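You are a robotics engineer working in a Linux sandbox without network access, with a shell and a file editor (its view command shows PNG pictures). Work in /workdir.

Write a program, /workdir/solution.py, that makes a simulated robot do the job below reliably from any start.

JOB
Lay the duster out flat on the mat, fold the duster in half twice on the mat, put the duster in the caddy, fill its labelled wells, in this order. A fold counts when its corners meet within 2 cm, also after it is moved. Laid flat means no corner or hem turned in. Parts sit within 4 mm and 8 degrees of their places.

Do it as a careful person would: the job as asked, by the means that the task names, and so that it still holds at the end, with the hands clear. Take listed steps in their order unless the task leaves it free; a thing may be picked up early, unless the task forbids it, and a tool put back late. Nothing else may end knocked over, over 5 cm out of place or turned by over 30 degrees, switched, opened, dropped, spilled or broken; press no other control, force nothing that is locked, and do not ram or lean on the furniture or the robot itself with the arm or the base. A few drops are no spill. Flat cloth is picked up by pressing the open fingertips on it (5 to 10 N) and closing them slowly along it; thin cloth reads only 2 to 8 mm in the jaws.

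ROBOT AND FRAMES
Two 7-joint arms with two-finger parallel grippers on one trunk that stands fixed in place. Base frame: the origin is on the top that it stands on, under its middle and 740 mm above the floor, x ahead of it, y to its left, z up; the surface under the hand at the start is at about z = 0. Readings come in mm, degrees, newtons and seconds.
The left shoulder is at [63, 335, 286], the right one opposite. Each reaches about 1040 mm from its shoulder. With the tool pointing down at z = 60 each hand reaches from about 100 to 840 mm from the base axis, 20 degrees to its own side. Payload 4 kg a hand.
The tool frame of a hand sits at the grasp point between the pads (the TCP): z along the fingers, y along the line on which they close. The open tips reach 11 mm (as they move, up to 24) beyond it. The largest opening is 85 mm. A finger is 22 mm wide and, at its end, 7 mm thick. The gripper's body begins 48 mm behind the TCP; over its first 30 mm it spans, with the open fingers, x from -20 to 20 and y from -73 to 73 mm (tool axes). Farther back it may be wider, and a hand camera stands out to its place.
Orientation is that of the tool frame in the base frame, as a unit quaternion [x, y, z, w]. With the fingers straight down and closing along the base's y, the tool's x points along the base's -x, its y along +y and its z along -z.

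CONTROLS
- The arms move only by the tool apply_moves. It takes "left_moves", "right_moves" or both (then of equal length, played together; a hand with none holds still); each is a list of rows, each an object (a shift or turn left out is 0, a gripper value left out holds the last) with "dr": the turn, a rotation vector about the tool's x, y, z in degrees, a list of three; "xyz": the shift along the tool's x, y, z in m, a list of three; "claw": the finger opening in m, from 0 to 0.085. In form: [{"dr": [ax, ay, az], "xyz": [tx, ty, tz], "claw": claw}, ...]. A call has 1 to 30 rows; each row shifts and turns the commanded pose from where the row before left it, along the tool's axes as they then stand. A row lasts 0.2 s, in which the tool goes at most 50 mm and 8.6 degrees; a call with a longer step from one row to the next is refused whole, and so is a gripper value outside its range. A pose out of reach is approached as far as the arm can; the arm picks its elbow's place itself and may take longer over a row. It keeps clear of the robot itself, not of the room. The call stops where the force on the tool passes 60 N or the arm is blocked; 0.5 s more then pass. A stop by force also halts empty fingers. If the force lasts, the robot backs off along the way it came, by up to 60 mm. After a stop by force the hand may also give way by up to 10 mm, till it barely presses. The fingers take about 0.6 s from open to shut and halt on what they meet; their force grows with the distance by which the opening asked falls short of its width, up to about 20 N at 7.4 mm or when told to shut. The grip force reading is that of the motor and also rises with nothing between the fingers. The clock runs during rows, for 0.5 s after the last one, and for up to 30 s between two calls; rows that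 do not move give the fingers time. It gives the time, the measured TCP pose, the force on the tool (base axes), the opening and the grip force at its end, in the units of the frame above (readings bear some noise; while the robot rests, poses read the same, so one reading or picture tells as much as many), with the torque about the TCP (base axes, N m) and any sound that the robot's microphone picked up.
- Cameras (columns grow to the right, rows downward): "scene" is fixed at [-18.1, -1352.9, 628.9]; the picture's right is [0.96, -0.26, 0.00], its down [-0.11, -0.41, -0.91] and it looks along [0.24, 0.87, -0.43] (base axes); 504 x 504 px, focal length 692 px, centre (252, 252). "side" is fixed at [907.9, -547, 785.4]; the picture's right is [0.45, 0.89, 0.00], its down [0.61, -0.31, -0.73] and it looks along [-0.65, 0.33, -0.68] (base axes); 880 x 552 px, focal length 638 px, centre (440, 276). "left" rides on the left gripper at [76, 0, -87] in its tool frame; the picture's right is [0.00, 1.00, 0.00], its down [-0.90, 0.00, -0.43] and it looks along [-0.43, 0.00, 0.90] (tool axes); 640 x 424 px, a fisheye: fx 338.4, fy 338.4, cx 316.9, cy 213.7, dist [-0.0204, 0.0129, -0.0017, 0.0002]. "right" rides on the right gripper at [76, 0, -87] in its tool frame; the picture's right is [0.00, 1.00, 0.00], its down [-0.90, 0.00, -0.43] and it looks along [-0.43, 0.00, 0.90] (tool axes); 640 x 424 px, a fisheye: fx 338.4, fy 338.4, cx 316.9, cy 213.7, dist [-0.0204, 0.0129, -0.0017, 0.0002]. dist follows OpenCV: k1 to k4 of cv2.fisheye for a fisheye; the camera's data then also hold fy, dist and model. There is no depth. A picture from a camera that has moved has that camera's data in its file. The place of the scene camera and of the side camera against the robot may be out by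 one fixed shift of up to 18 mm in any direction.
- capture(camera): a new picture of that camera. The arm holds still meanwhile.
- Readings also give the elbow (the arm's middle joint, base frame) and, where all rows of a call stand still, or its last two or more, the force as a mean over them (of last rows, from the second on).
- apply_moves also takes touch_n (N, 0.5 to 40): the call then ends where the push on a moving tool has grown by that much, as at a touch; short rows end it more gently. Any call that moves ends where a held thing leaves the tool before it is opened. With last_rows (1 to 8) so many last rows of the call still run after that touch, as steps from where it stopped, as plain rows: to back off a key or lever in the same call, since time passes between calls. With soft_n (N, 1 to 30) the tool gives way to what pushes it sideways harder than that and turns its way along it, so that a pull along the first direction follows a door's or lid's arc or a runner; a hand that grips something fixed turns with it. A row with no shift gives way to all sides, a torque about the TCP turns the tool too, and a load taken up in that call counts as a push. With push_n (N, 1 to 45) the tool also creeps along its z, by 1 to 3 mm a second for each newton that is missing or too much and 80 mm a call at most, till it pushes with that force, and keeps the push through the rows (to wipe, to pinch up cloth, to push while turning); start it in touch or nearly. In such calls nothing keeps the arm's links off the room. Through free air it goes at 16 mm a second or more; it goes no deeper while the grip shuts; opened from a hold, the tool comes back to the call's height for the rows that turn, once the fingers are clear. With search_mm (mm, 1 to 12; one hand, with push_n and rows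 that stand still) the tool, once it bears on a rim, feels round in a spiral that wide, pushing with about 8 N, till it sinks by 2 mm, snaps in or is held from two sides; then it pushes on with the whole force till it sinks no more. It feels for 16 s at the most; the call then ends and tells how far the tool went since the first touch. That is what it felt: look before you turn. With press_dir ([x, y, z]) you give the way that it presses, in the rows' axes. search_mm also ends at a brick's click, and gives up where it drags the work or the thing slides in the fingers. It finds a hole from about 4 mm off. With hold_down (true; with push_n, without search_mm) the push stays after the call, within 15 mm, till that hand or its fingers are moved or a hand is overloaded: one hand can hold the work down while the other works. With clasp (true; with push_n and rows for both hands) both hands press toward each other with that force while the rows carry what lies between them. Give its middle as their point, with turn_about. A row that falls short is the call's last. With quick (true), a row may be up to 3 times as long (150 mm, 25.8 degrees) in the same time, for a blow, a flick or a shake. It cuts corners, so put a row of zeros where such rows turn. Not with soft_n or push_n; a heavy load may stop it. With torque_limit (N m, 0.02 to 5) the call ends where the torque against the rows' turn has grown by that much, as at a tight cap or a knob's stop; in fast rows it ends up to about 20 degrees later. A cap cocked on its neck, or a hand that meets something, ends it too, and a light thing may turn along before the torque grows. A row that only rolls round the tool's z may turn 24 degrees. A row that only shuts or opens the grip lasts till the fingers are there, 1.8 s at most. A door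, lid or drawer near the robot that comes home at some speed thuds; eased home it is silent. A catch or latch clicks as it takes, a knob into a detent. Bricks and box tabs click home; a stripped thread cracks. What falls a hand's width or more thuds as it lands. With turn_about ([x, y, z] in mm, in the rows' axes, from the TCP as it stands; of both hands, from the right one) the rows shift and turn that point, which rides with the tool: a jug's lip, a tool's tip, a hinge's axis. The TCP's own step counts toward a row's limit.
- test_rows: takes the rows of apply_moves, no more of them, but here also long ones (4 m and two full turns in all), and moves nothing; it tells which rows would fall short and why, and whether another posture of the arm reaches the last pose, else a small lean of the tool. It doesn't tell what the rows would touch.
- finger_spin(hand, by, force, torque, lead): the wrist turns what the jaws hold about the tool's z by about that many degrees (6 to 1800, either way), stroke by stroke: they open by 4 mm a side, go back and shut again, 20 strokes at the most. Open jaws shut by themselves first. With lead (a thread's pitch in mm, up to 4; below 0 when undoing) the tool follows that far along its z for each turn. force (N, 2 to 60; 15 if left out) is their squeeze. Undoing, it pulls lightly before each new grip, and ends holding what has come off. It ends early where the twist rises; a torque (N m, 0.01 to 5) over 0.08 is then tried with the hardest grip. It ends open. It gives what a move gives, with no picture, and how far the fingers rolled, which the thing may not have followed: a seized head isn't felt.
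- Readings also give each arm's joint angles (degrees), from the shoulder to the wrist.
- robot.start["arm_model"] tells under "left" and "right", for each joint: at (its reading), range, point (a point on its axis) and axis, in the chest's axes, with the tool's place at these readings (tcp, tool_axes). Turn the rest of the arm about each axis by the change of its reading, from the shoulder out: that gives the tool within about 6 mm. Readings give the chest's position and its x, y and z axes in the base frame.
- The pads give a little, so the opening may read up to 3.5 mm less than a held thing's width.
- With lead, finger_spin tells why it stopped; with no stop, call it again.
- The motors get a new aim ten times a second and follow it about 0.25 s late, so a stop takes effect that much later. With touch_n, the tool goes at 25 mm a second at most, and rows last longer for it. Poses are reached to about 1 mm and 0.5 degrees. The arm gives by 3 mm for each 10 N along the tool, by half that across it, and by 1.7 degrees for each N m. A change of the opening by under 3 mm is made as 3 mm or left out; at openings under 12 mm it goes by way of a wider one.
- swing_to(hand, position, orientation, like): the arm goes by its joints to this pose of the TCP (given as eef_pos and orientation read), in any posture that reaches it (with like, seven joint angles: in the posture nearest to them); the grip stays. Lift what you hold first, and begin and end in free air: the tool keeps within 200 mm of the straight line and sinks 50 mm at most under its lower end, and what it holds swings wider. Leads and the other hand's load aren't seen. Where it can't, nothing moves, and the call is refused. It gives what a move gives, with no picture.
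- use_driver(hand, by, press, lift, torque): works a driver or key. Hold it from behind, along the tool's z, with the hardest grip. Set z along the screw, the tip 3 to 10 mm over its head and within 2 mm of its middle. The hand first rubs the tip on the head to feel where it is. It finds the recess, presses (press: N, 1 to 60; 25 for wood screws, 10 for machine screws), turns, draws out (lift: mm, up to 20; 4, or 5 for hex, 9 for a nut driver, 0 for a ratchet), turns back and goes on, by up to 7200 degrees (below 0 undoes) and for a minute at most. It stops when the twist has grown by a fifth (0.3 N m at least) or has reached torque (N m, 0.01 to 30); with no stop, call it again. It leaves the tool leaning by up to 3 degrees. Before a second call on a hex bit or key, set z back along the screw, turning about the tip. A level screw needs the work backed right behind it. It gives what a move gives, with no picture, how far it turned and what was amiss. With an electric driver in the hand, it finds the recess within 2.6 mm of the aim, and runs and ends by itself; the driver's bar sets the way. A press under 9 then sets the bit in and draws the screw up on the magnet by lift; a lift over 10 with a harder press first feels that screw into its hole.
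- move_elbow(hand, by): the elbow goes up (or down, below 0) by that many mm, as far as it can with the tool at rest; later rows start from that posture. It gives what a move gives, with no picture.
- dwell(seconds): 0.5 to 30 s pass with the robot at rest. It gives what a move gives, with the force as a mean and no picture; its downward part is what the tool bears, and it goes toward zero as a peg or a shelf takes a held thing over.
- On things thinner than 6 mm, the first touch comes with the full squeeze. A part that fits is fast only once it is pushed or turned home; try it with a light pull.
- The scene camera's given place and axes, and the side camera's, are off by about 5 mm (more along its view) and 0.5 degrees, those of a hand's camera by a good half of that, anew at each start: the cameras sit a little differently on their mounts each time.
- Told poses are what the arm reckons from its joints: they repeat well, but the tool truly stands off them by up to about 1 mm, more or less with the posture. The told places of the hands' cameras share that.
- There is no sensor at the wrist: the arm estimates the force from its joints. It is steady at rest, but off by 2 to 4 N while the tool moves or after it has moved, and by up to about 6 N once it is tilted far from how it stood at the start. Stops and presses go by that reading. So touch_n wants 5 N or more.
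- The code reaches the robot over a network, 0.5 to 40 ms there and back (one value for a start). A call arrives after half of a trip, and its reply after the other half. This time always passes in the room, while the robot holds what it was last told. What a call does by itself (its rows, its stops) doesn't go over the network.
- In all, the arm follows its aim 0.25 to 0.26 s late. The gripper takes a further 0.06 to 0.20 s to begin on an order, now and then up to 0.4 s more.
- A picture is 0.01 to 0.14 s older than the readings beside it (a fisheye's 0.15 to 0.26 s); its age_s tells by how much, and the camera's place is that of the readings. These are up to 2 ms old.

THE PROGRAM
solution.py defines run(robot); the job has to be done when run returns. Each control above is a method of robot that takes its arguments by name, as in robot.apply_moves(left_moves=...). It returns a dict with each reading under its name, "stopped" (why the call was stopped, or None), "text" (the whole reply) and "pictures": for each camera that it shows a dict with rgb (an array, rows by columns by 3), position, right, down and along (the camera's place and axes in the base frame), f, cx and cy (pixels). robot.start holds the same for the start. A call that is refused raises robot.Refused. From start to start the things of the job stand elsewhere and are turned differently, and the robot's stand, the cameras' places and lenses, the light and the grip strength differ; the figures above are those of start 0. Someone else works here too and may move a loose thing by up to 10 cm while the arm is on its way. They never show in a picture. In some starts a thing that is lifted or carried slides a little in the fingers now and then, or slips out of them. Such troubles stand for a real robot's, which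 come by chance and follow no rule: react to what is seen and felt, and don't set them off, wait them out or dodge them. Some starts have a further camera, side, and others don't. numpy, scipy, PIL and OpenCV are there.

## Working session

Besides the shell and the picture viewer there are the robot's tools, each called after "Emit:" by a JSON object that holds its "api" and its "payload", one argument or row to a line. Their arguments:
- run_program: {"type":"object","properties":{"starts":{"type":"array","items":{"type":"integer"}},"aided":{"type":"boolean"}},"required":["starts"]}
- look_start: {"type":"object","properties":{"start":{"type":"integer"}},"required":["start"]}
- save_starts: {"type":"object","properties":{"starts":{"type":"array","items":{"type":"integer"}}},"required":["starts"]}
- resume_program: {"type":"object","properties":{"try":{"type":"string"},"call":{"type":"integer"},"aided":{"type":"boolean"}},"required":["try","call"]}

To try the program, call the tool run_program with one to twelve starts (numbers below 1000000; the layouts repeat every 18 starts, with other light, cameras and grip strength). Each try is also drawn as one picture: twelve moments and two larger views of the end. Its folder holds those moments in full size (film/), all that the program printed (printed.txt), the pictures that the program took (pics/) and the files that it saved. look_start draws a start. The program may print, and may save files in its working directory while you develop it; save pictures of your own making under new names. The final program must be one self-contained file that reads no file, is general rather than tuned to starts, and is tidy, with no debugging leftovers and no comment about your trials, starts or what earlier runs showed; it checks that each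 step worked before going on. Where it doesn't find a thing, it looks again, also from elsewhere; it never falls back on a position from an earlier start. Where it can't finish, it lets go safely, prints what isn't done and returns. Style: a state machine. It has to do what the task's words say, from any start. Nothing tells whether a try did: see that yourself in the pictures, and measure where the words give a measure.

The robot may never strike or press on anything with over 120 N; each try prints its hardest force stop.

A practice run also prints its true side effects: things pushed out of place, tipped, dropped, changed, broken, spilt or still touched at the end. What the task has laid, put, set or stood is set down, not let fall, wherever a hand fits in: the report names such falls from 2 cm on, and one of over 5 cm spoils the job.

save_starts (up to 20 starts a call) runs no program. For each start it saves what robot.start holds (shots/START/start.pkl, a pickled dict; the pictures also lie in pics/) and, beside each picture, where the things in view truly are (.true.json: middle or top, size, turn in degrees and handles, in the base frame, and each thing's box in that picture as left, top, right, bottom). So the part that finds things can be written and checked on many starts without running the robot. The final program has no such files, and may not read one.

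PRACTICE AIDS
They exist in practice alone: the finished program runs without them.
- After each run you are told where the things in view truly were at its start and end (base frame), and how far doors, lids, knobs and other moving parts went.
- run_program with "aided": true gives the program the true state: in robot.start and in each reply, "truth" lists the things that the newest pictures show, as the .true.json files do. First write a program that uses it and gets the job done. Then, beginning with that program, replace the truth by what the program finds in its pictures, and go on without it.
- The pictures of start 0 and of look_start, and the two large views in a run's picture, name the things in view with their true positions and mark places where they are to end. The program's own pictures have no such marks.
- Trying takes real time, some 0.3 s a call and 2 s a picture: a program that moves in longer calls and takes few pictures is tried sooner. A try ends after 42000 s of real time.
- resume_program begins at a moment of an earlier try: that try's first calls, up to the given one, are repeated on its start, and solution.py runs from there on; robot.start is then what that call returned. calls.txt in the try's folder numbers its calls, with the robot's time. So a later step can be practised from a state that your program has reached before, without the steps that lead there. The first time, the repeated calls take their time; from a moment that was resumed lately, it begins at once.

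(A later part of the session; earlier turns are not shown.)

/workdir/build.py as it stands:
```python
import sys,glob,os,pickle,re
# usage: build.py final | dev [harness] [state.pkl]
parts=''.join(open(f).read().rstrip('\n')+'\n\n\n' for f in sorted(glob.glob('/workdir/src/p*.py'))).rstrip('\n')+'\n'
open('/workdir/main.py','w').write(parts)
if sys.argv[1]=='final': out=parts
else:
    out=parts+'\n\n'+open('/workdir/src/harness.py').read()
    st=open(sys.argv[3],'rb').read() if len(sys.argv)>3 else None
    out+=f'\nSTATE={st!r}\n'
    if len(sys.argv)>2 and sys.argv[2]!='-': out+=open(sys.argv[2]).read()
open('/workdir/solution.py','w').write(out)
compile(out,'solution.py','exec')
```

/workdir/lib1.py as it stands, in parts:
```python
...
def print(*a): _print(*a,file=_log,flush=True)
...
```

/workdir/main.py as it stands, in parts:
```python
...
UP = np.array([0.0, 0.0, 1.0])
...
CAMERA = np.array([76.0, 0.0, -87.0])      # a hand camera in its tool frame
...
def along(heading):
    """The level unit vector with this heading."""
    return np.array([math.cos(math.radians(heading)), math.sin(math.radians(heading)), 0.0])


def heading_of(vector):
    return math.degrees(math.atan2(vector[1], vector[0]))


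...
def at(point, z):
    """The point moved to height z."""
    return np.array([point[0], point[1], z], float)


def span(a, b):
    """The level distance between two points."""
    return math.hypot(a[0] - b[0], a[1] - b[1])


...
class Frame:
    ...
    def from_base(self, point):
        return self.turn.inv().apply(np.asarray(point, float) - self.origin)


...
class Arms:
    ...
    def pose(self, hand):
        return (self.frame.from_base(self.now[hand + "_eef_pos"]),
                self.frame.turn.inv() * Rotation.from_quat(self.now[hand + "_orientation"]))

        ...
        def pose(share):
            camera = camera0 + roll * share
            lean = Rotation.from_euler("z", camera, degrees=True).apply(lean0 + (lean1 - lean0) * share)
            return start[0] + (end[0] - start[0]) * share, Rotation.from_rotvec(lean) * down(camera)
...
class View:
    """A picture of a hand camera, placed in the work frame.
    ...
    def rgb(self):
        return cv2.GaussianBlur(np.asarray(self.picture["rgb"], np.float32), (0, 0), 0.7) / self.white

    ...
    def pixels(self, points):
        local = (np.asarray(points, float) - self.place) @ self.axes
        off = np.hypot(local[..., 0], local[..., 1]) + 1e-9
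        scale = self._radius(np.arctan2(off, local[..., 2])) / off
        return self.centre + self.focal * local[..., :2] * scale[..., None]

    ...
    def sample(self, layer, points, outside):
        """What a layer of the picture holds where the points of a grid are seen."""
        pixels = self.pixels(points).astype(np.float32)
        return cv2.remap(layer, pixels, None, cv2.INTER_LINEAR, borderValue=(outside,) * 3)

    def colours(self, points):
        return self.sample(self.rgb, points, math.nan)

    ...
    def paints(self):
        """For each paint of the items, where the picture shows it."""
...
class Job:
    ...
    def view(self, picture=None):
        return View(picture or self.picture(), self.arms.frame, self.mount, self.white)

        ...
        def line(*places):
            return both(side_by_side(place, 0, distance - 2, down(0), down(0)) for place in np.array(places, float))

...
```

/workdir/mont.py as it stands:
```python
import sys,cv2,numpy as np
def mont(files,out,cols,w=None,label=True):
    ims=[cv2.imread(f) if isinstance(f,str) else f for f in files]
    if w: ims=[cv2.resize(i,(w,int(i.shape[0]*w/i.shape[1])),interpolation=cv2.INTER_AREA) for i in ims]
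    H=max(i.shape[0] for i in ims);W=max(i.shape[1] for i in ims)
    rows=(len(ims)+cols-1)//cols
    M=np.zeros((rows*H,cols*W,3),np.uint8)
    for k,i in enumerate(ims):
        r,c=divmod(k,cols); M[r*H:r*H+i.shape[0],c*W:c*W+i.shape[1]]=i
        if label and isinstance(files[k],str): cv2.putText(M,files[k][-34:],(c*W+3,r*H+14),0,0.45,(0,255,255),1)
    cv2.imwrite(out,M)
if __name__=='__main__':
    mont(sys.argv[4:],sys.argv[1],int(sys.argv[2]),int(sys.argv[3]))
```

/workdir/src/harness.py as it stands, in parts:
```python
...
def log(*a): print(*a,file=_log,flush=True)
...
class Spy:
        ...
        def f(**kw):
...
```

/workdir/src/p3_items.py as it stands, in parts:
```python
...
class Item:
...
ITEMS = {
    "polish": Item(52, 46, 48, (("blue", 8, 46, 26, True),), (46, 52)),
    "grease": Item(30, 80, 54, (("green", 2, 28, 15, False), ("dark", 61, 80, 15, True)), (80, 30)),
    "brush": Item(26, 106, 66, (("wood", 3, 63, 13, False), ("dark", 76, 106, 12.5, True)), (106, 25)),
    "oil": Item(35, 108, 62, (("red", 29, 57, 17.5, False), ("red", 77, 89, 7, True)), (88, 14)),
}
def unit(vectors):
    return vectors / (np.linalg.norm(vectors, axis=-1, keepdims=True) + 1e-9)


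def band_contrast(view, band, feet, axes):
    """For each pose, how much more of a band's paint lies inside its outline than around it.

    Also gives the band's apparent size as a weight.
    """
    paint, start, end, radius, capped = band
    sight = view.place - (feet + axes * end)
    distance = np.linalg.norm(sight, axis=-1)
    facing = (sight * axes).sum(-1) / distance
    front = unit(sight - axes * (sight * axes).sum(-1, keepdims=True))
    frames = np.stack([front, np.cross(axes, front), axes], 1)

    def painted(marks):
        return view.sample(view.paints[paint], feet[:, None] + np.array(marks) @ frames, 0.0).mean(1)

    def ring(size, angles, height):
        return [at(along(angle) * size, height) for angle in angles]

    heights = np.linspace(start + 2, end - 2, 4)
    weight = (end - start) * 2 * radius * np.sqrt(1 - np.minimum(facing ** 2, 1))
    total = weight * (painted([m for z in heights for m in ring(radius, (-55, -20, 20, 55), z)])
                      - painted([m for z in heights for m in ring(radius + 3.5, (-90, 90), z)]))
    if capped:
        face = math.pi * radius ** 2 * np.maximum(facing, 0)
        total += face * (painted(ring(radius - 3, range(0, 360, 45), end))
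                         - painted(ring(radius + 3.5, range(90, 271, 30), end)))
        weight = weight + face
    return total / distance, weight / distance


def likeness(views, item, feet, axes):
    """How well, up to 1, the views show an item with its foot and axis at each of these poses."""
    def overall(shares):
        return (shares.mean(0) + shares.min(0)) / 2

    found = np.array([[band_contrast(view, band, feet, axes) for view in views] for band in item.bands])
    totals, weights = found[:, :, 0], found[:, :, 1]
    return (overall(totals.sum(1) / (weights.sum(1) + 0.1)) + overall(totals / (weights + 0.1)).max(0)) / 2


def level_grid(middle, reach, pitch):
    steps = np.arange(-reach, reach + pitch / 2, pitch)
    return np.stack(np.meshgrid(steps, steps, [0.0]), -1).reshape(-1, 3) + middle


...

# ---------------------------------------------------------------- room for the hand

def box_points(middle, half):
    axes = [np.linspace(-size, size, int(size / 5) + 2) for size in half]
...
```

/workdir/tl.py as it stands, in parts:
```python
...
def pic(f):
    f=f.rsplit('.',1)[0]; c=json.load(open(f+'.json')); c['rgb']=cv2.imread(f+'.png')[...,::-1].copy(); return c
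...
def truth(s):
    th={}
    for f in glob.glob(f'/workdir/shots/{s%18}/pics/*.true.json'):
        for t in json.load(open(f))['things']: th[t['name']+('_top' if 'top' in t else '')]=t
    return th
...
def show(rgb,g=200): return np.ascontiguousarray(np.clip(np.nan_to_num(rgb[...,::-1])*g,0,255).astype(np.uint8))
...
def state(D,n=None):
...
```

View /tmp/m.png

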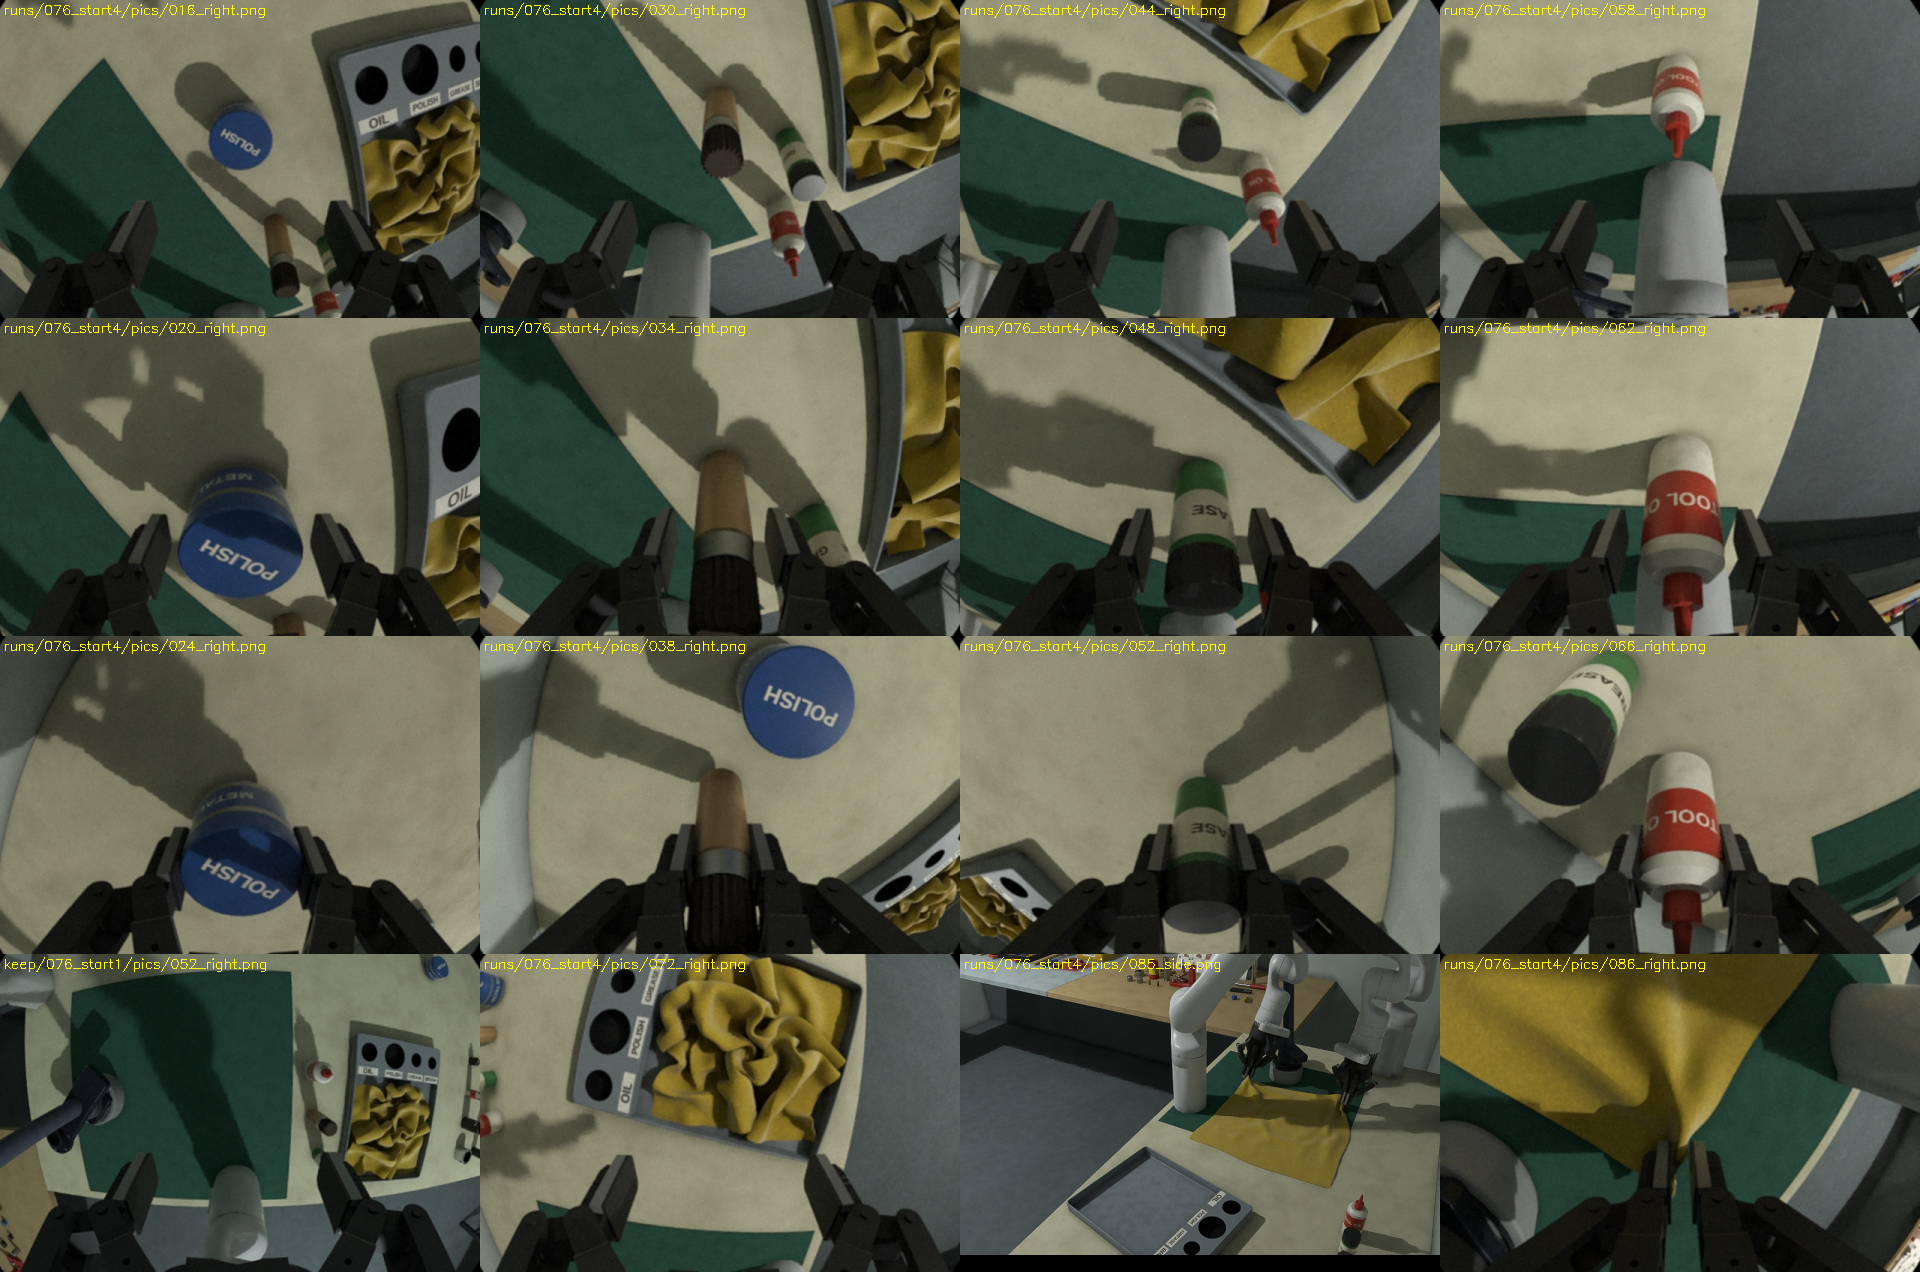

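```bash
cd /workdir && grep -A4 '^#66' runs/076_start4/log.txt | cut -c1-330 | tail -4; cat > solution.py <<'E'
import json
def run(robot):
    for c in ('right','side'):
        L=robot.capture(camera=c)
        for t in L.get('truth') or []:
            if 'brush' in t['name']: print(c,t)
    print(robot.start['text'][:1500])
E
```

```text
     > right hand out of reach, approached as far as the arm can: row 10 (row 10: the arm would meet the robot's body; short by 4.0 mm and 0.0 degrees) left joints allow a turn about the tool's z of: [240.0, -250.0] right joints allow a turn about the tool's z of: [0.0, -50.0]
      own [[-76, -111, 26], [262, -123, 1], [272, 235, 1], [-55, 206, 13]] D 491/492 open 0.93 top 40.0
!! TROUBLE the left hand fell short of its pose
#67 capture side own [[-76, -111, 26], [262, -123, 1], [272, 235, 1], [-55, 206, 13]] D 491/492 open 0.93 top 40.0
```

Emit:
{"api": "resume_program", "payload": {
  "try": "075_start0",
  "call": 46,
  "aided": true
}}

```text
start 0: the program ran to its end; ended at 81 s after 2 calls; force stops 0; side effects: care brush is still touched; picture: runs/077_start0/film.png
truly, at the start (base frame, mm): duster middle [408.0, -481.0, 17.0], its own corners [[263.0, -501.0, 12.0], [415.0, -634.0, 5.0], [525.0, -516.0, 5.0], [384.0, -338.0, 5.0]], 34% lying open; mat top [110.0, -103.0, 2.0], turned 45.0 degrees; caddy top [406.0, -480.0, 4.0], turned 48.0 degrees; caddy middle [432.0, -451.0, 13.0], turned -42.0 degrees; tool oil dropper middle [211.0, -404.0, 54.0], turned 60.0 degrees; polish tin middle [324.0, -250.0, 24.0], turned -98.0 degrees; grease stick middle [433.0, -179.0, 40.0], turned -55.0 degrees; round brush middle [311.0, -349.0, 53.0], turned -49.0 degrees; deep twenty-four socket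 middle [585.0, -682.0, 33.0], turned -57.0 degrees; spark plug socket middle [641.0, -623.0, 32.0], turned -66.0 degrees; short thirty-two socket middle [524.0, -744.0, 19.0], turned 151.0 degrees; tall socket extension middle [639.0, -740.0, 63.0], turned -75.0 degrees; deep eighteen socket middle [576.0, -797.0, 33.0], turned 165.0 degrees; drive adaptor middle [705.0, -565.0, 20.0], turned -58.0 degrees; deep twenty-seven socket middle [699.0, -679.0, 33.0], turned -60.0 degrees; short twenty-four socket middle [756.0, -619.0, 19.0], turned 175.0 degrees
truly, at the end (base frame, mm): duster middle [408.0, -481.0, 17.0], its own corners [[263.0, -501.0, 12.0], [415.0, -634.0, 5.0], [525.0, -516.0, 5.0], [384.0, -338.0, 5.0]], 34% lying open; mat top [110.0, -103.0, 2.0], turned 45.0 degrees; caddy top [406.0, -480.0, 4.0], turned 48.0 degrees; caddy middle [432.0, -451.0, 13.0], turned -42.0 degrees; tool oil dropper middle [211.0, -404.0, 54.0], turned 60.0 degrees; polish tin middle [691.0, -253.0, 23.0], turned -121.0 degrees; grease stick middle [742.0, -304.0, 40.0], turned -77.0 degrees; round brush middle [631.0, -197.0, 54.0], turned -53.0 degrees; drive adaptor middle [705.0, -565.0, 20.0], turned -58.0 degrees; spark plug socket middle [641.0, -623.0, 32.0], turned -66.0 degrees; short twenty-four socket middle [756.0, -619.0, 19.0], turned 175.0 degrees
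right {'name': 'round brush', 'centre': [631.0, -197.0, 54.0], 'size': [26.0, 26.0, 106.0], 'yaw': -53.0, 'tilt': 14, 'foot_top_z': [-1.0, 110.0]}
side {'name': 'round brush', 'centre': [631.0, -197.0, 54.0], 'size': [26.0, 26.0, 106.0], 'yaw': -53.0, 'tilt': 14, 'foot_top_z': [-1.0, 110.0]}
clock: 80.6
left_eef_pos: [280.5, 126.0, 330.4]
left_orientation: [0.931, -0.364, -0.001, -0.002]
left_wrist_force: [2.5, -2.5, 3.5]
left_mean force: [2.4, -2.54, 3.4]
left_torque: [0.27, 0.51, -0.08]
left_finger_gap: 85.2
left_grip_force: 0.0
left_joint angles: [43.3, -0.8, 0.6, 103.0, 0.2, 78.0, 0.0]
left_elbow: [59.0, 338.1, 707.1]
right_eef_pos: [640.8, -202.7, 80.8]
right_orientation: [0.966, -0.26, 0.002, 0.0]
right_wrist_force: [-0.6, -0.1, -2.0]
right_mean force: [-0.18, -0.22, -1.68]
right_torque: [-0.02, -0.01, -0.1]
right_finger_gap: 26.5
right_grip_force: 19.1
right_joint angles: [21.5, 51.1, 18.5, 71.4, -16.6, 59.9, -31.3]
right_elbow: [368.2, -214.9, 548.8]
right joints allow a turn about the tool's z of: [170.0, -250.0]
chest position: [-0.1, -0.2, 285.9]
chest axes: [[1.0, 0.0, 0.0], [0.0, 1.0, 0.0], [0.0, 0.0, 1.0]]
```

```bash
cd /workdir && ls runs/077_start0/pics | head; python mont.py /tmp/m.png 2 800 $(ls runs/077_start0/pics/*right.png | tail -1) runs/076_start4/pics/038_right.png
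```

```text
060_right.json
060_right.png
061_side.json
061_side.png
```

View /tmp/m.png

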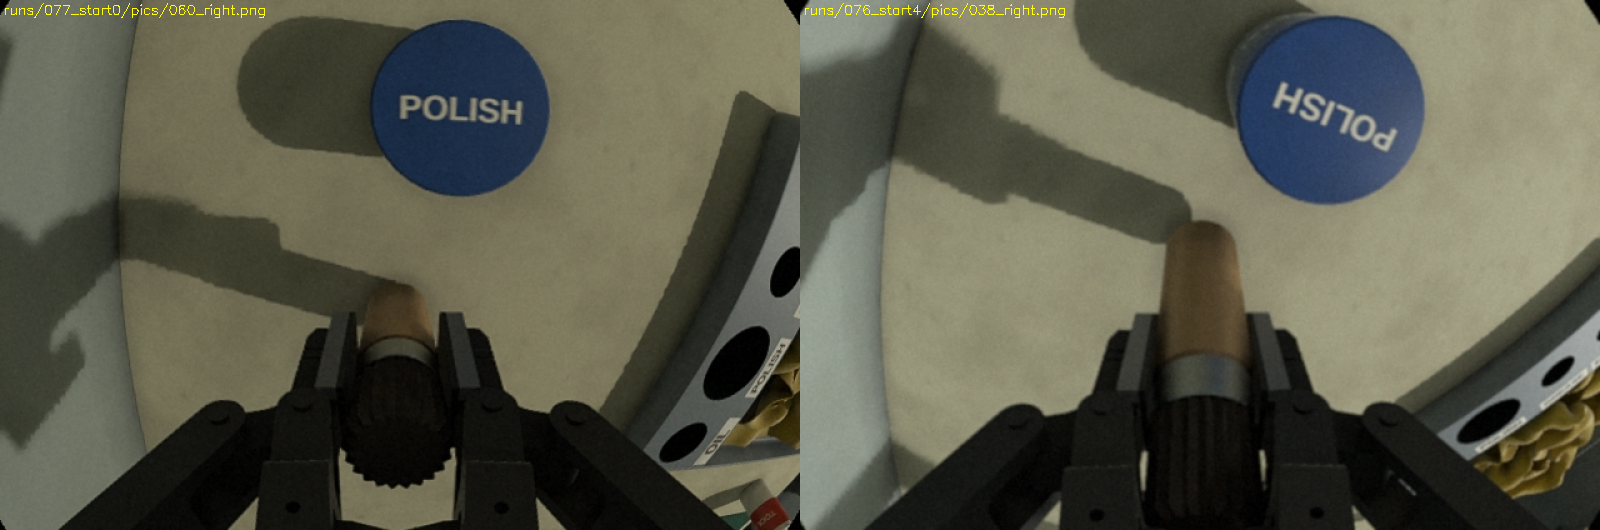

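```bash
cd /workdir && python - <<'E'
p='src/p3_items.py'; s=open(p).read()
new='''

def find_lying(views, item, middle, reach, ground):
    """The likeliest foot and axis of a lying item, and its likeness; ground gives the height at places."""
    paint, start, end, radius, _ = item.bands[0]
    steps = np.arange(-reach, reach + 1, 4.0)
    cells = np.stack([*np.meshgrid(steps, steps), np.zeros((len(steps),) * 2)], -1) + middle
    cells[..., 2] = ground(cells) + item.width / 2
    painted = np.mean([view.sample(view.paints[paint], cells, 0.0) for view in views], 0)
    blobs = ndimage.gaussian_filter(painted, radius / 8) - ndimage.gaussian_filter(painted, radius / 2)
    centres = cells.reshape(-1, 3)[np.argsort(-blobs, axis=None)[:250]]
    headings = np.arange(0, 360, 12.0)
    for _ in range(2):
        axes = np.repeat([along(heading) for heading in headings], len(centres), 0)
        feet = np.tile(centres, (len(headings), 1)) - axes * (start + end) / 2
        scores = likeness(views, item, feet, axes)
        scores = scores + 0.3 * sum(outline_contrast(view, item, feet, axes, 3.0) for view in views) / len(views)
        near = (scores > scores.max() - 0.02) & (axes @ axes[scores.argmax()] > 0.95)
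        near &= np.linalg.norm(feet - feet[scores.argmax()], axis=1) < 12
        foot, axis = feet[near].mean(0), unit(axes[near].mean(0))
        centres = level_grid(foot + axis * (start + end) / 2, 7, 1.0)
        headings = heading_of(axis) + np.arange(-12, 13, 2.0)
    return foot, axis, likeness(views, item, foot[None], axis[None])[0]


def outline_contrast(view, item, feet, axes, margin):
    """For each pose, how sharply the paints of an item end at the outlines of their bands."""
    frames = facing_frames(view, feet + axes * item.height / 2, axes)
    total = 0.0
    for paint, start, end, radius, capped in item.bands:
        def step(outline):
            inside, outside = (painted(view, paint, feet, frames, outline(grown)) for grown in (-margin, margin))
            return inside - outside

        def rim(height, sign, faced):
            edge = step(lambda grown: ring(radius, range(-40, 41, 20), height + sign * 2 * grown))
            if not faced:
                return edge
            far_edge = step(lambda grown: ring(radius + grown, range(140, 221, 20), height))
            return np.where(sign * ((view.place - feet - axes * height) * axes).sum(-1) > 0, far_edge, edge)

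        heights = np.linspace(start + 3, end - 3, 5)
        sight = view.place - feet - axes * (start + end) / 2
        side = math.degrees(math.acos(min(0.9, radius / np.median(np.linalg.norm(np.cross(sight, axes), axis=-1)))))
        total += step(lambda grown: [m for z in heights for m in ring(radius + grown, (-side, side), z)])
        total += rim(start, -1, start == 0) + rim(end, 1, capped)
    return total / (3 * len(item.bands))


def find_held(view, item, pose, hold):
    """How an item sits between the fingers now, given how it sat: its foot and axis in the tool frame.

    Also gives how well the picture bears that out.
    """
    place, rot = pose
    foot, axis = hold
    pivot = foot - axis * (foot @ axis)
    best = np.array([0.0, 12.0, 0.0])
    for pitch, counts, margin in ((2.0, (8, 11, 12), 2.5), (0.7, (6, 8, 6), 1.2)):
        ranges = [np.arange(-count, count + 1) * pitch * scale for count, scale in zip(counts, (1, 1, 1.5))]
        changes = np.stack(np.meshgrid(*ranges), -1).reshape(-1, 3) + best
        turns = Rotation.from_euler("y", changes[:, 2:], degrees=True)
        feet = pivot + turns.apply(foot - pivot) + changes[:, :2] @ np.array([[1, 0, 0], [0, 0, 1]])
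        axes = turns.apply(axis)
        scores = outline_contrast(view, item, place + rot.apply(feet), rot.apply(axes), margin)
        scores = scores - np.abs(changes) @ [0.004, 0.001, 0.001]
        near = (scores > scores.max() - 0.01) & (np.abs(changes - changes[scores.argmax()]).max(1) < 5)
        best = changes[near].mean(0)
    return (feet[near].mean(0), unit(axes[near].mean(0))), scores.max()

'''
s=s.replace("\n\n# ---------------------------------------------------------------- room",new+"\n# ---------------------------------------------------------------- room")
old=s[s.index("def band_contrast"):s.index("def likeness")]
s=s.replace(old,'''def ring(radius, angles, height):
    return [at(along(angle) * radius, height) for angle in angles]


def facing_frames(view, points, axes):
    """For each axis through a point, axes that run toward the camera, sideways and along it."""
    sight = view.place - points
    front = unit(sight - axes * (sight * axes).sum(-1, keepdims=True))
    return np.stack([front, np.cross(axes, front), axes], 1)


def painted(view, paint, feet, frames, marks):
    """For each pose, the share of the marks that are seen on a paint."""
    return view.sample(view.paints[paint], feet[:, None] + np.array(marks) @ frames, 0.0).mean(1)


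def band_contrast(view, band, feet, axes):
    """For each pose, how much more of a band's paint lies inside its outline than around it.

    Also gives the band's apparent size as a weight.
    """
    paint, start, end, radius, capped = band
    sight = view.place - (feet + axes * end)
    distance = np.linalg.norm(sight, axis=-1)
    facing = (sight * axes).sum(-1) / distance
    share = functools.partial(painted, view, paint, feet, facing_frames(view, feet + axes * end, axes))
    heights = np.linspace(start + 3, end - 2, 4)
    weight = (end - start) * 2 * radius * np.sqrt(1 - np.minimum(facing ** 2, 1))
    total = weight * (share([m for z in heights for m in ring(radius, (-55, -20, 20, 55), z)])
                      - share([m for z in heights for m in ring(radius + 3.5, (-90, 90), z)]))
    if capped:
        face = math.pi * radius ** 2 * np.maximum(facing, 0)
        total += face * (share(ring(radius - 3, range(0, 360, 45), end))
                         - share(ring(radius + 3.5, range(90, 271, 30), end)))
        weight = weight + face
    return total / distance, weight / distance


''')
s=s.replace("painted = np.mean([view.sample","seen = np.mean([view.sample").replace("gaussian_filter(painted, radius / 8) - ndimage.gaussian_filter(painted,","gaussian_filter(seen, radius / 8) - ndimage.gaussian_filter(seen,")
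s=s.replace('("green", 2, 28','("green", 0, 28').replace('("wood", 3, 63','("wood", 0, 63')
open(p,'w').write(s)
E
python build.py dev
cat > t10.py <<'E'
from tl import *
def tool(s,v):
    p=v.picture; R=Rotation.from_matrix(np.array([p['right'],p['down'],p['along']]).T)
    a=math.atan2(0.43,0.9); C=Rotation.from_matrix(np.array([[0,1,0],[-math.cos(a),0,-math.sin(a)],[-math.sin(a),0,math.cos(a)]]).T)
    rot=R*C.inv(); return s.frame.from_base(p['position']-rot.apply(CAMERA)), s.frame.turn.inv()*rot
def draw(v,item,foot,axis,im,col):
    fr=facing_frames(v,(foot+axis*item.height/2)[None],axis[None])[0]
    for paint,a,b,r,c in item.bands:
        for z in(a,b):
            px=v.pixels(foot+np.array(ring(r,range(-100,101,10) if not(c and z==b) else range(0,361,10),z))@fr)
            cv2.polylines(im,[np.round(px*16).astype(np.int32)],False,col,1,cv2.LINE_AA,4)
if __name__=='__main__':
  s=state('runs/076_start4'); ims=[]; ms=[]
  cases=[(n,s.view(k),s) for n,ks in(('polish',(20,24)),('brush',(34,38)),('grease',(48,52)),('oil',(62,66))) for k in ks]
  s0=state('runs/075_start0'); cases.append(('brush',View(pic('runs/077_start0/pics/060_right.png'),s0.frame,s0.mount,s0.white),s0))
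  s1=state('keep/076_start1'); cases+=[('polish',s1.view(k),s1) for k in(19,40,43)]
  for n,v,s in cases:
    it=ITEMS[n]; pose=tool(s,v); g=min(it.grip,it.height-8)
    ax=pose[1].inv().apply(UP); hold=(-ax*g,ax); t=time.time()
    (f,a),sc=find_held(v,it,pose,hold)
    piv=f-a*(f@a)
    print(n,'pose',pose[0],'foot',f,'d',f-hold[0],'piv',piv,'tilt',round(math.degrees(math.atan2(a[0],-a[2])-math.atan2(ax[0],-ax[2])),1),round(sc,2),round(time.time()-t,1))
    im=show(v.rgb,230); draw(v,it,pose[0]+pose[1].apply(f),pose[1].apply(a),im,(0,255,255))
    m=np.dstack([v.paints[it.bands[0][0]],v.paints[it.bands[-1][0]],v.rgb.mean(-1)*.5]); 
    ims.append(np.vstack([im[140:,210:430],show(m,255)[140:,210:430]]))
  cv2.imwrite('/tmp/a.png',np.vstack([np.hstack(ims[:6]),np.hstack(ims[6:])]))
E
python t10.py
```

```text
polish pose [312.6   96.78  37.86] foot [-13.71   0.04  45.66] d [-13.69   0.     7.66] piv [-4.55 -0.01 -0.9 ] tilt 11.1 0.49 0.1
polish pose [590.33 305.19  52.66] foot [-13.53  -0.09  46.35] d [-13.41   0.     8.35] piv [-5.83  0.02 -0.95] tilt 9.1 0.4 0.1
brush pose [282.25 -28.37  65.56] foot [11.36  0.09 63.42] d [-0.06  0.   -1.59] piv [-0.66  0.    0.12] tilt -0.8 0.65 0.1
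brush pose [519.35 305.57  79.54] foot [ 8.73 -0.12 71.57] d [-2.75 -0.    6.57] piv [-8.16  0.01  1.98] tilt -3.6 0.62 0.1
grease pose [ 325.11 -100.94   53.72] foot [ 7.58 -0.18 54.24] d [-1.68  0.    1.04] piv [-1.88  0.    0.33] tilt -0.1 0.78 0.1
grease pose [447.21 304.93  69.43] foot [ 3.78 -0.02 67.03] d [-5.31  0.   13.8 ] piv [-14.28   0.     4.1 ] tilt -6.3 0.4 0.1
oil pose [ 283.53 -187.98   60.96] foot [19.02  0.14 59.7 ] d [-2.6   0.    1.59] piv [-0.71 -0.    0.23] tilt 2.1 0.64 0.1
oil pose [375.48 305.43  74.61] foot [20.08  0.18 57.92] d [-0.87  0.   -0.43] piv [ 0.42  0.   -0.14] tilt 1.1 0.6 0.1
brush pose [446.25 305.26  80.82] foot [-27.69   0.1   84.14] d [-27.36  -0.    18.14] piv [-8.95 -0.03 -1.95] tilt 12.0 0.47 0.1
polish pose [344.75 178.55  38.41] foot [-12.64   0.14  45.44] d [-12.9    0.     7.44] piv [-2.68 -0.03 -0.58] tilt 12.6 0.58 0.1
polish pose [430.2  209.04  37.24] foot [-10.92   0.03  43.32] d [-11.24   0.     5.32] piv [-0.77 -0.   -0.18] tilt 13.6 0.49 0.1
polish pose [589.88 305.17  51.28] foot [-21.14   0.02  43.64] d [-21.23   0.     5.64] piv [ 0.96 -0.01  0.49] tilt 27.3 0.53 0.1
```

View /tmp/a.png

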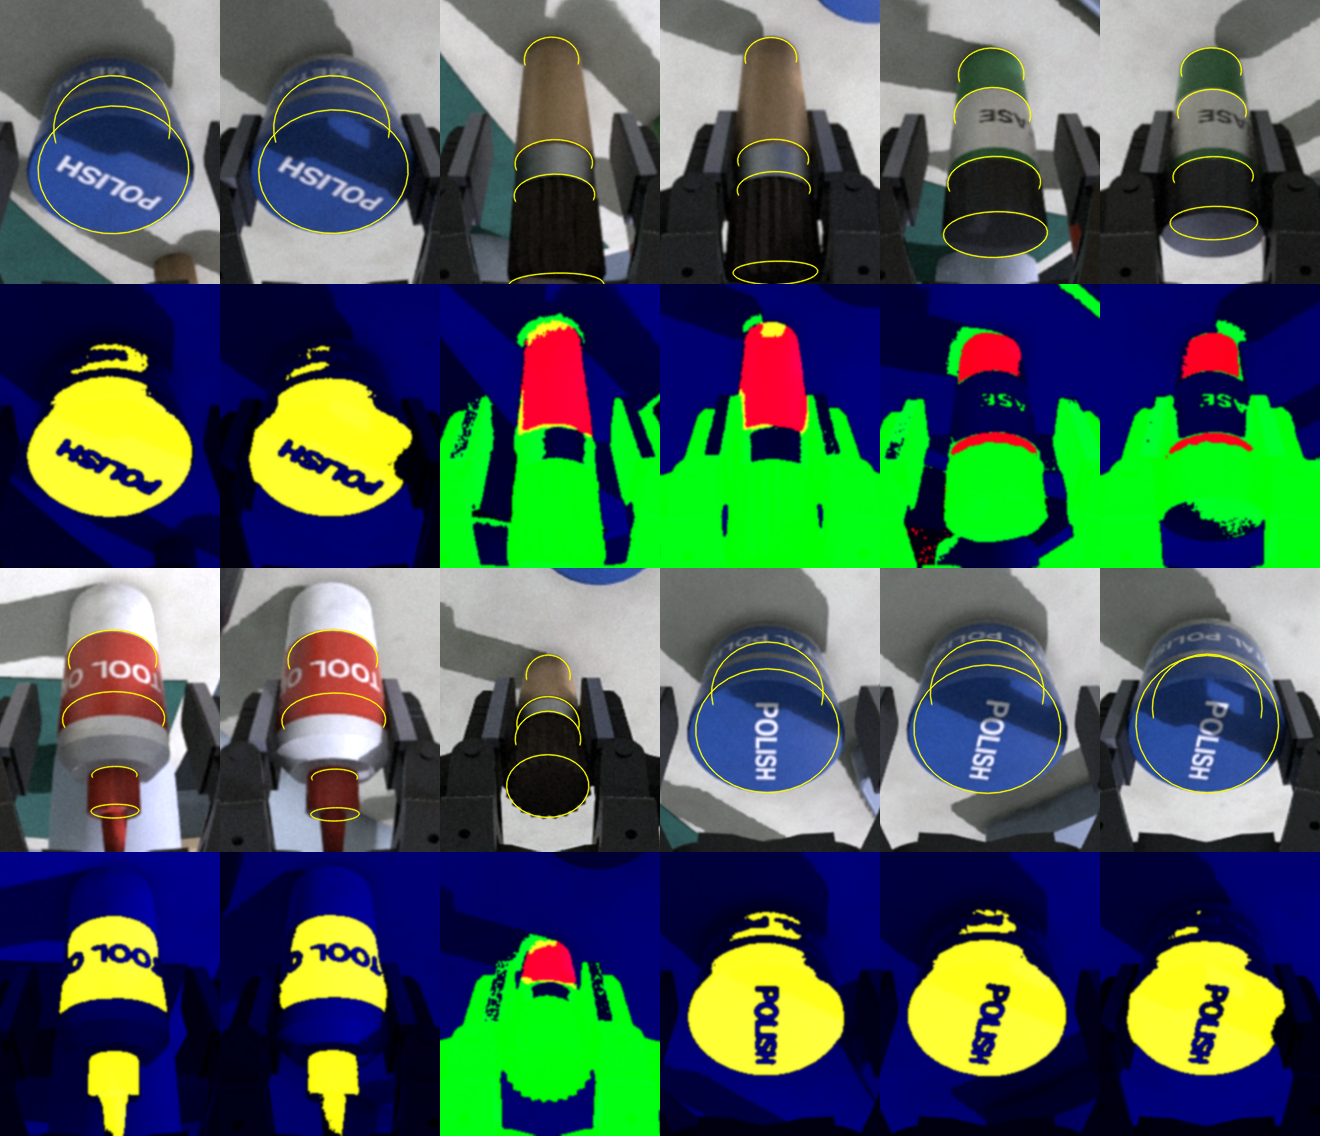

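```bash
cd /workdir && cat > t11.py <<'E'
from t10 import *
s=state('runs/076_start4'); th=truth(4); ims=[]
for n,k in(('polish',20),('brush',34),('grease',48),('oil',62)):
    v=s.view(k); it=ITEMS[n]; foot=at(s.frame.from_base(th[NAMES[n]]['centre']),0); print(n,foot,th[NAMES[n]]['size'],tool(s,v)[0])
    fr=facing_frames(v,foot[None],UP[None])[0]
    g=np.array([ring(it.width/2,np.arange(-80,81,1),z) for z in np.arange(112,-8,-.2)])@fr+foot
    im=show(v.colours(g),300)
    for z in range(0,111,5):
        y=int((112-z)/.2); cv2.line(im,(0,y),(8+8*(z%10==0),y),(0,255,255),1)
        if z%10==0: cv2.putText(im,str(z),(18,y+4),0,.4,(0,255,255))
    ims.append(im)
cv2.imwrite('/tmp/a.png',np.hstack(ims))
E
python t11.py
```

```text
polish [312.02  97.06   0.  ] [52.0, 52.0, 46.0] [312.6   96.78  37.86]
brush [283.   -28.09   0.  ] [26.0, 26.0, 106.0] [282.25 -28.37  65.56]
grease [ 326.11 -100.94    0.  ] [30.0, 30.0, 80.0] [ 325.11 -100.94   53.72]
oil [ 283.66 -188.61    0.  ] [35.0, 35.0, 108.0] [ 283.53 -187.98   60.96]
```

View /tmp/a.png

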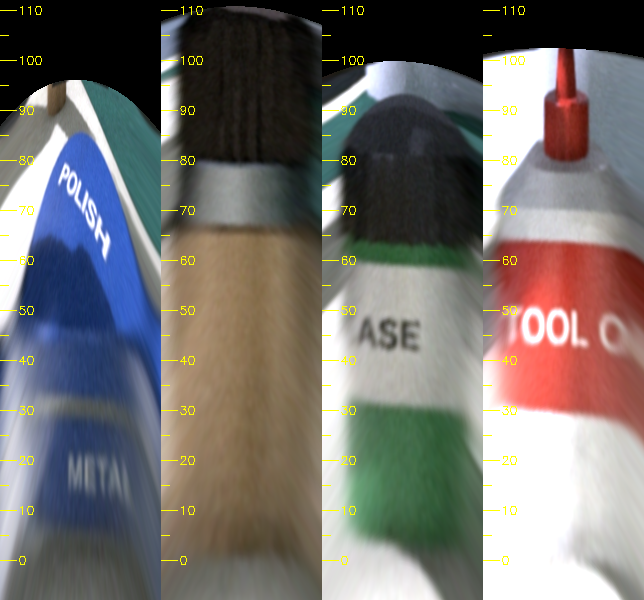

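```bash
cd /workdir && cat > t12.py <<'E'
from t10 import *
def edges(v):
    lg=np.log(v.rgb+0.1)
    return [np.linalg.norm(ndimage.gaussian_filter(lg,(1,1,0),order=o),axis=-1) for o in((1,0,0),(0,1,0))]
s=state('runs/076_start4'); th=truth(4)
R={'polish':[(0,25.5,0),(6,25.5,0),(29.5,25.5,0),(33,26,0),(46,26,0),(46,26,1)],'brush':[(0,13,0),(65,13,0),(78,13,0),(106,12.5,1)],'grease':[(0,14,0),(29,14,0),(58,14,0),(62,15,0),(80,15,0),(80,15,1)],'oil':[(0,17.5,0),(29,17.5,0),(62,17.5,0),(69,17.5,0),(77,7,0),(89,7,0)]}
ims=[]
for n,ks in(('polish',(16,20)),('brush',(30,34)),('grease',(44,48)),('oil',(58,62))):
  for k in ks:
    v=s.view(k); it=ITEMS[n]; foot=at(s.frame.from_base(th[NAMES[n]]['centre']),0); gy,gx=edges(v)
    fr=facing_frames(v,foot[None],UP[None])[0]; out=[]
    for z,r,far in R[n]:
        dz=np.arange(-4,4.1,.25) if not far else np.arange(-8,8.1,.5)
        g=np.array([ring(r,np.arange(-40,41,5)+180*far,z+d) for d in dz])@fr+foot
        e=v.sample(gy.astype(np.float32),g,0.).mean(1); out.append(f'{z}{"f"*far}:{z+dz[e.argmax()]:.1f}({e.max():.2f})')
    for z in (10,20,40,50,70,90):
        if z>it.height: continue
        rs=np.arange(it.width/2-3,it.width/2+2,.1); a=np.degrees(np.arccos(it.width/2/span(v.place,foot)))
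        e=v.sample(gx.astype(np.float32),np.array([ring(r,(-a,a),z) for r in rs])@fr+foot,0.); out.append(f'r{z}={rs[e.argmax(0)].mean():.1f}')
    print(n,k,*out)
  ims.append(np.clip(np.dstack([gy,gx,gy*0])[140:,210:430]*1500,0,255).astype(np.uint8))
  gy,gx=edges(s.view(k+4)); ims.append(np.clip(np.dstack([gy,gx,gy*0])[140:,210:430]*1500,0,255).astype(np.uint8))
cv2.imwrite('/tmp/a.png',np.hstack(ims))
E
python t12.py
```

```text
polish 16 0:-1.8(0.05) 6:8.5(0.06) 29.5:33.5(0.07) 33:37.0(0.07) 46:45.2(0.10) 46f:45.0(0.27) r10=24.4 r20=25.2 r40=26.5
polish 20 0:4.0(0.06) 6:5.0(0.08) 29.5:31.8(0.12) 33:32.8(0.11) 46:46.8(0.11) 46f:45.0(0.19) r10=26.0 r20=25.4 r40=26.4
brush 30 0:-1.5(0.08) 65:66.8(0.11) 78:79.8(0.40) 106f:103.0(0.19) r10=13.5 r20=12.7 r40=12.9 r50=12.9 r70=11.3 r90=12.6
brush 34 0:0.5(0.11) 65:67.0(0.15) 78:79.5(0.43) 106f:100.5(0.28) r10=13.5 r20=13.2 r40=13.1 r50=13.3 r70=12.6 r90=12.7
grease 44 0:0.0(0.19) 29:27.0(0.21) 58:57.5(0.29) 62:60.0(0.28) 80:81.2(0.08) 80f:78.5(0.24) r10=13.2 r20=14.3 r40=12.1 r50=13.1 r70=14.6
grease 48 0:1.2(0.21) 29:29.2(0.24) 58:58.2(0.31) 62:59.0(0.30) 80:81.2(0.07) 80f:80.0(0.25) r10=13.5 r20=14.1 r40=14.4 r50=13.7 r70=14.8
oil 58 0:-4.0(0.05) 29:26.5(0.24) 62:60.2(0.26) 69:67.2(0.09) 77:73.5(0.41) 89:91.2(0.09) r10=17.0 r20=15.8 r40=18.2 r50=17.5 r70=18.0 r90=15.7
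oil 62 0:-2.5(0.07) 29:29.8(0.30) 62:63.5(0.30) 69:70.0(0.09) 77:75.5(0.26) 89:89.5(0.17) r10=18.2 r20=16.7 r40=14.5 r50=17.8 r70=18.1 r90=18.7
```

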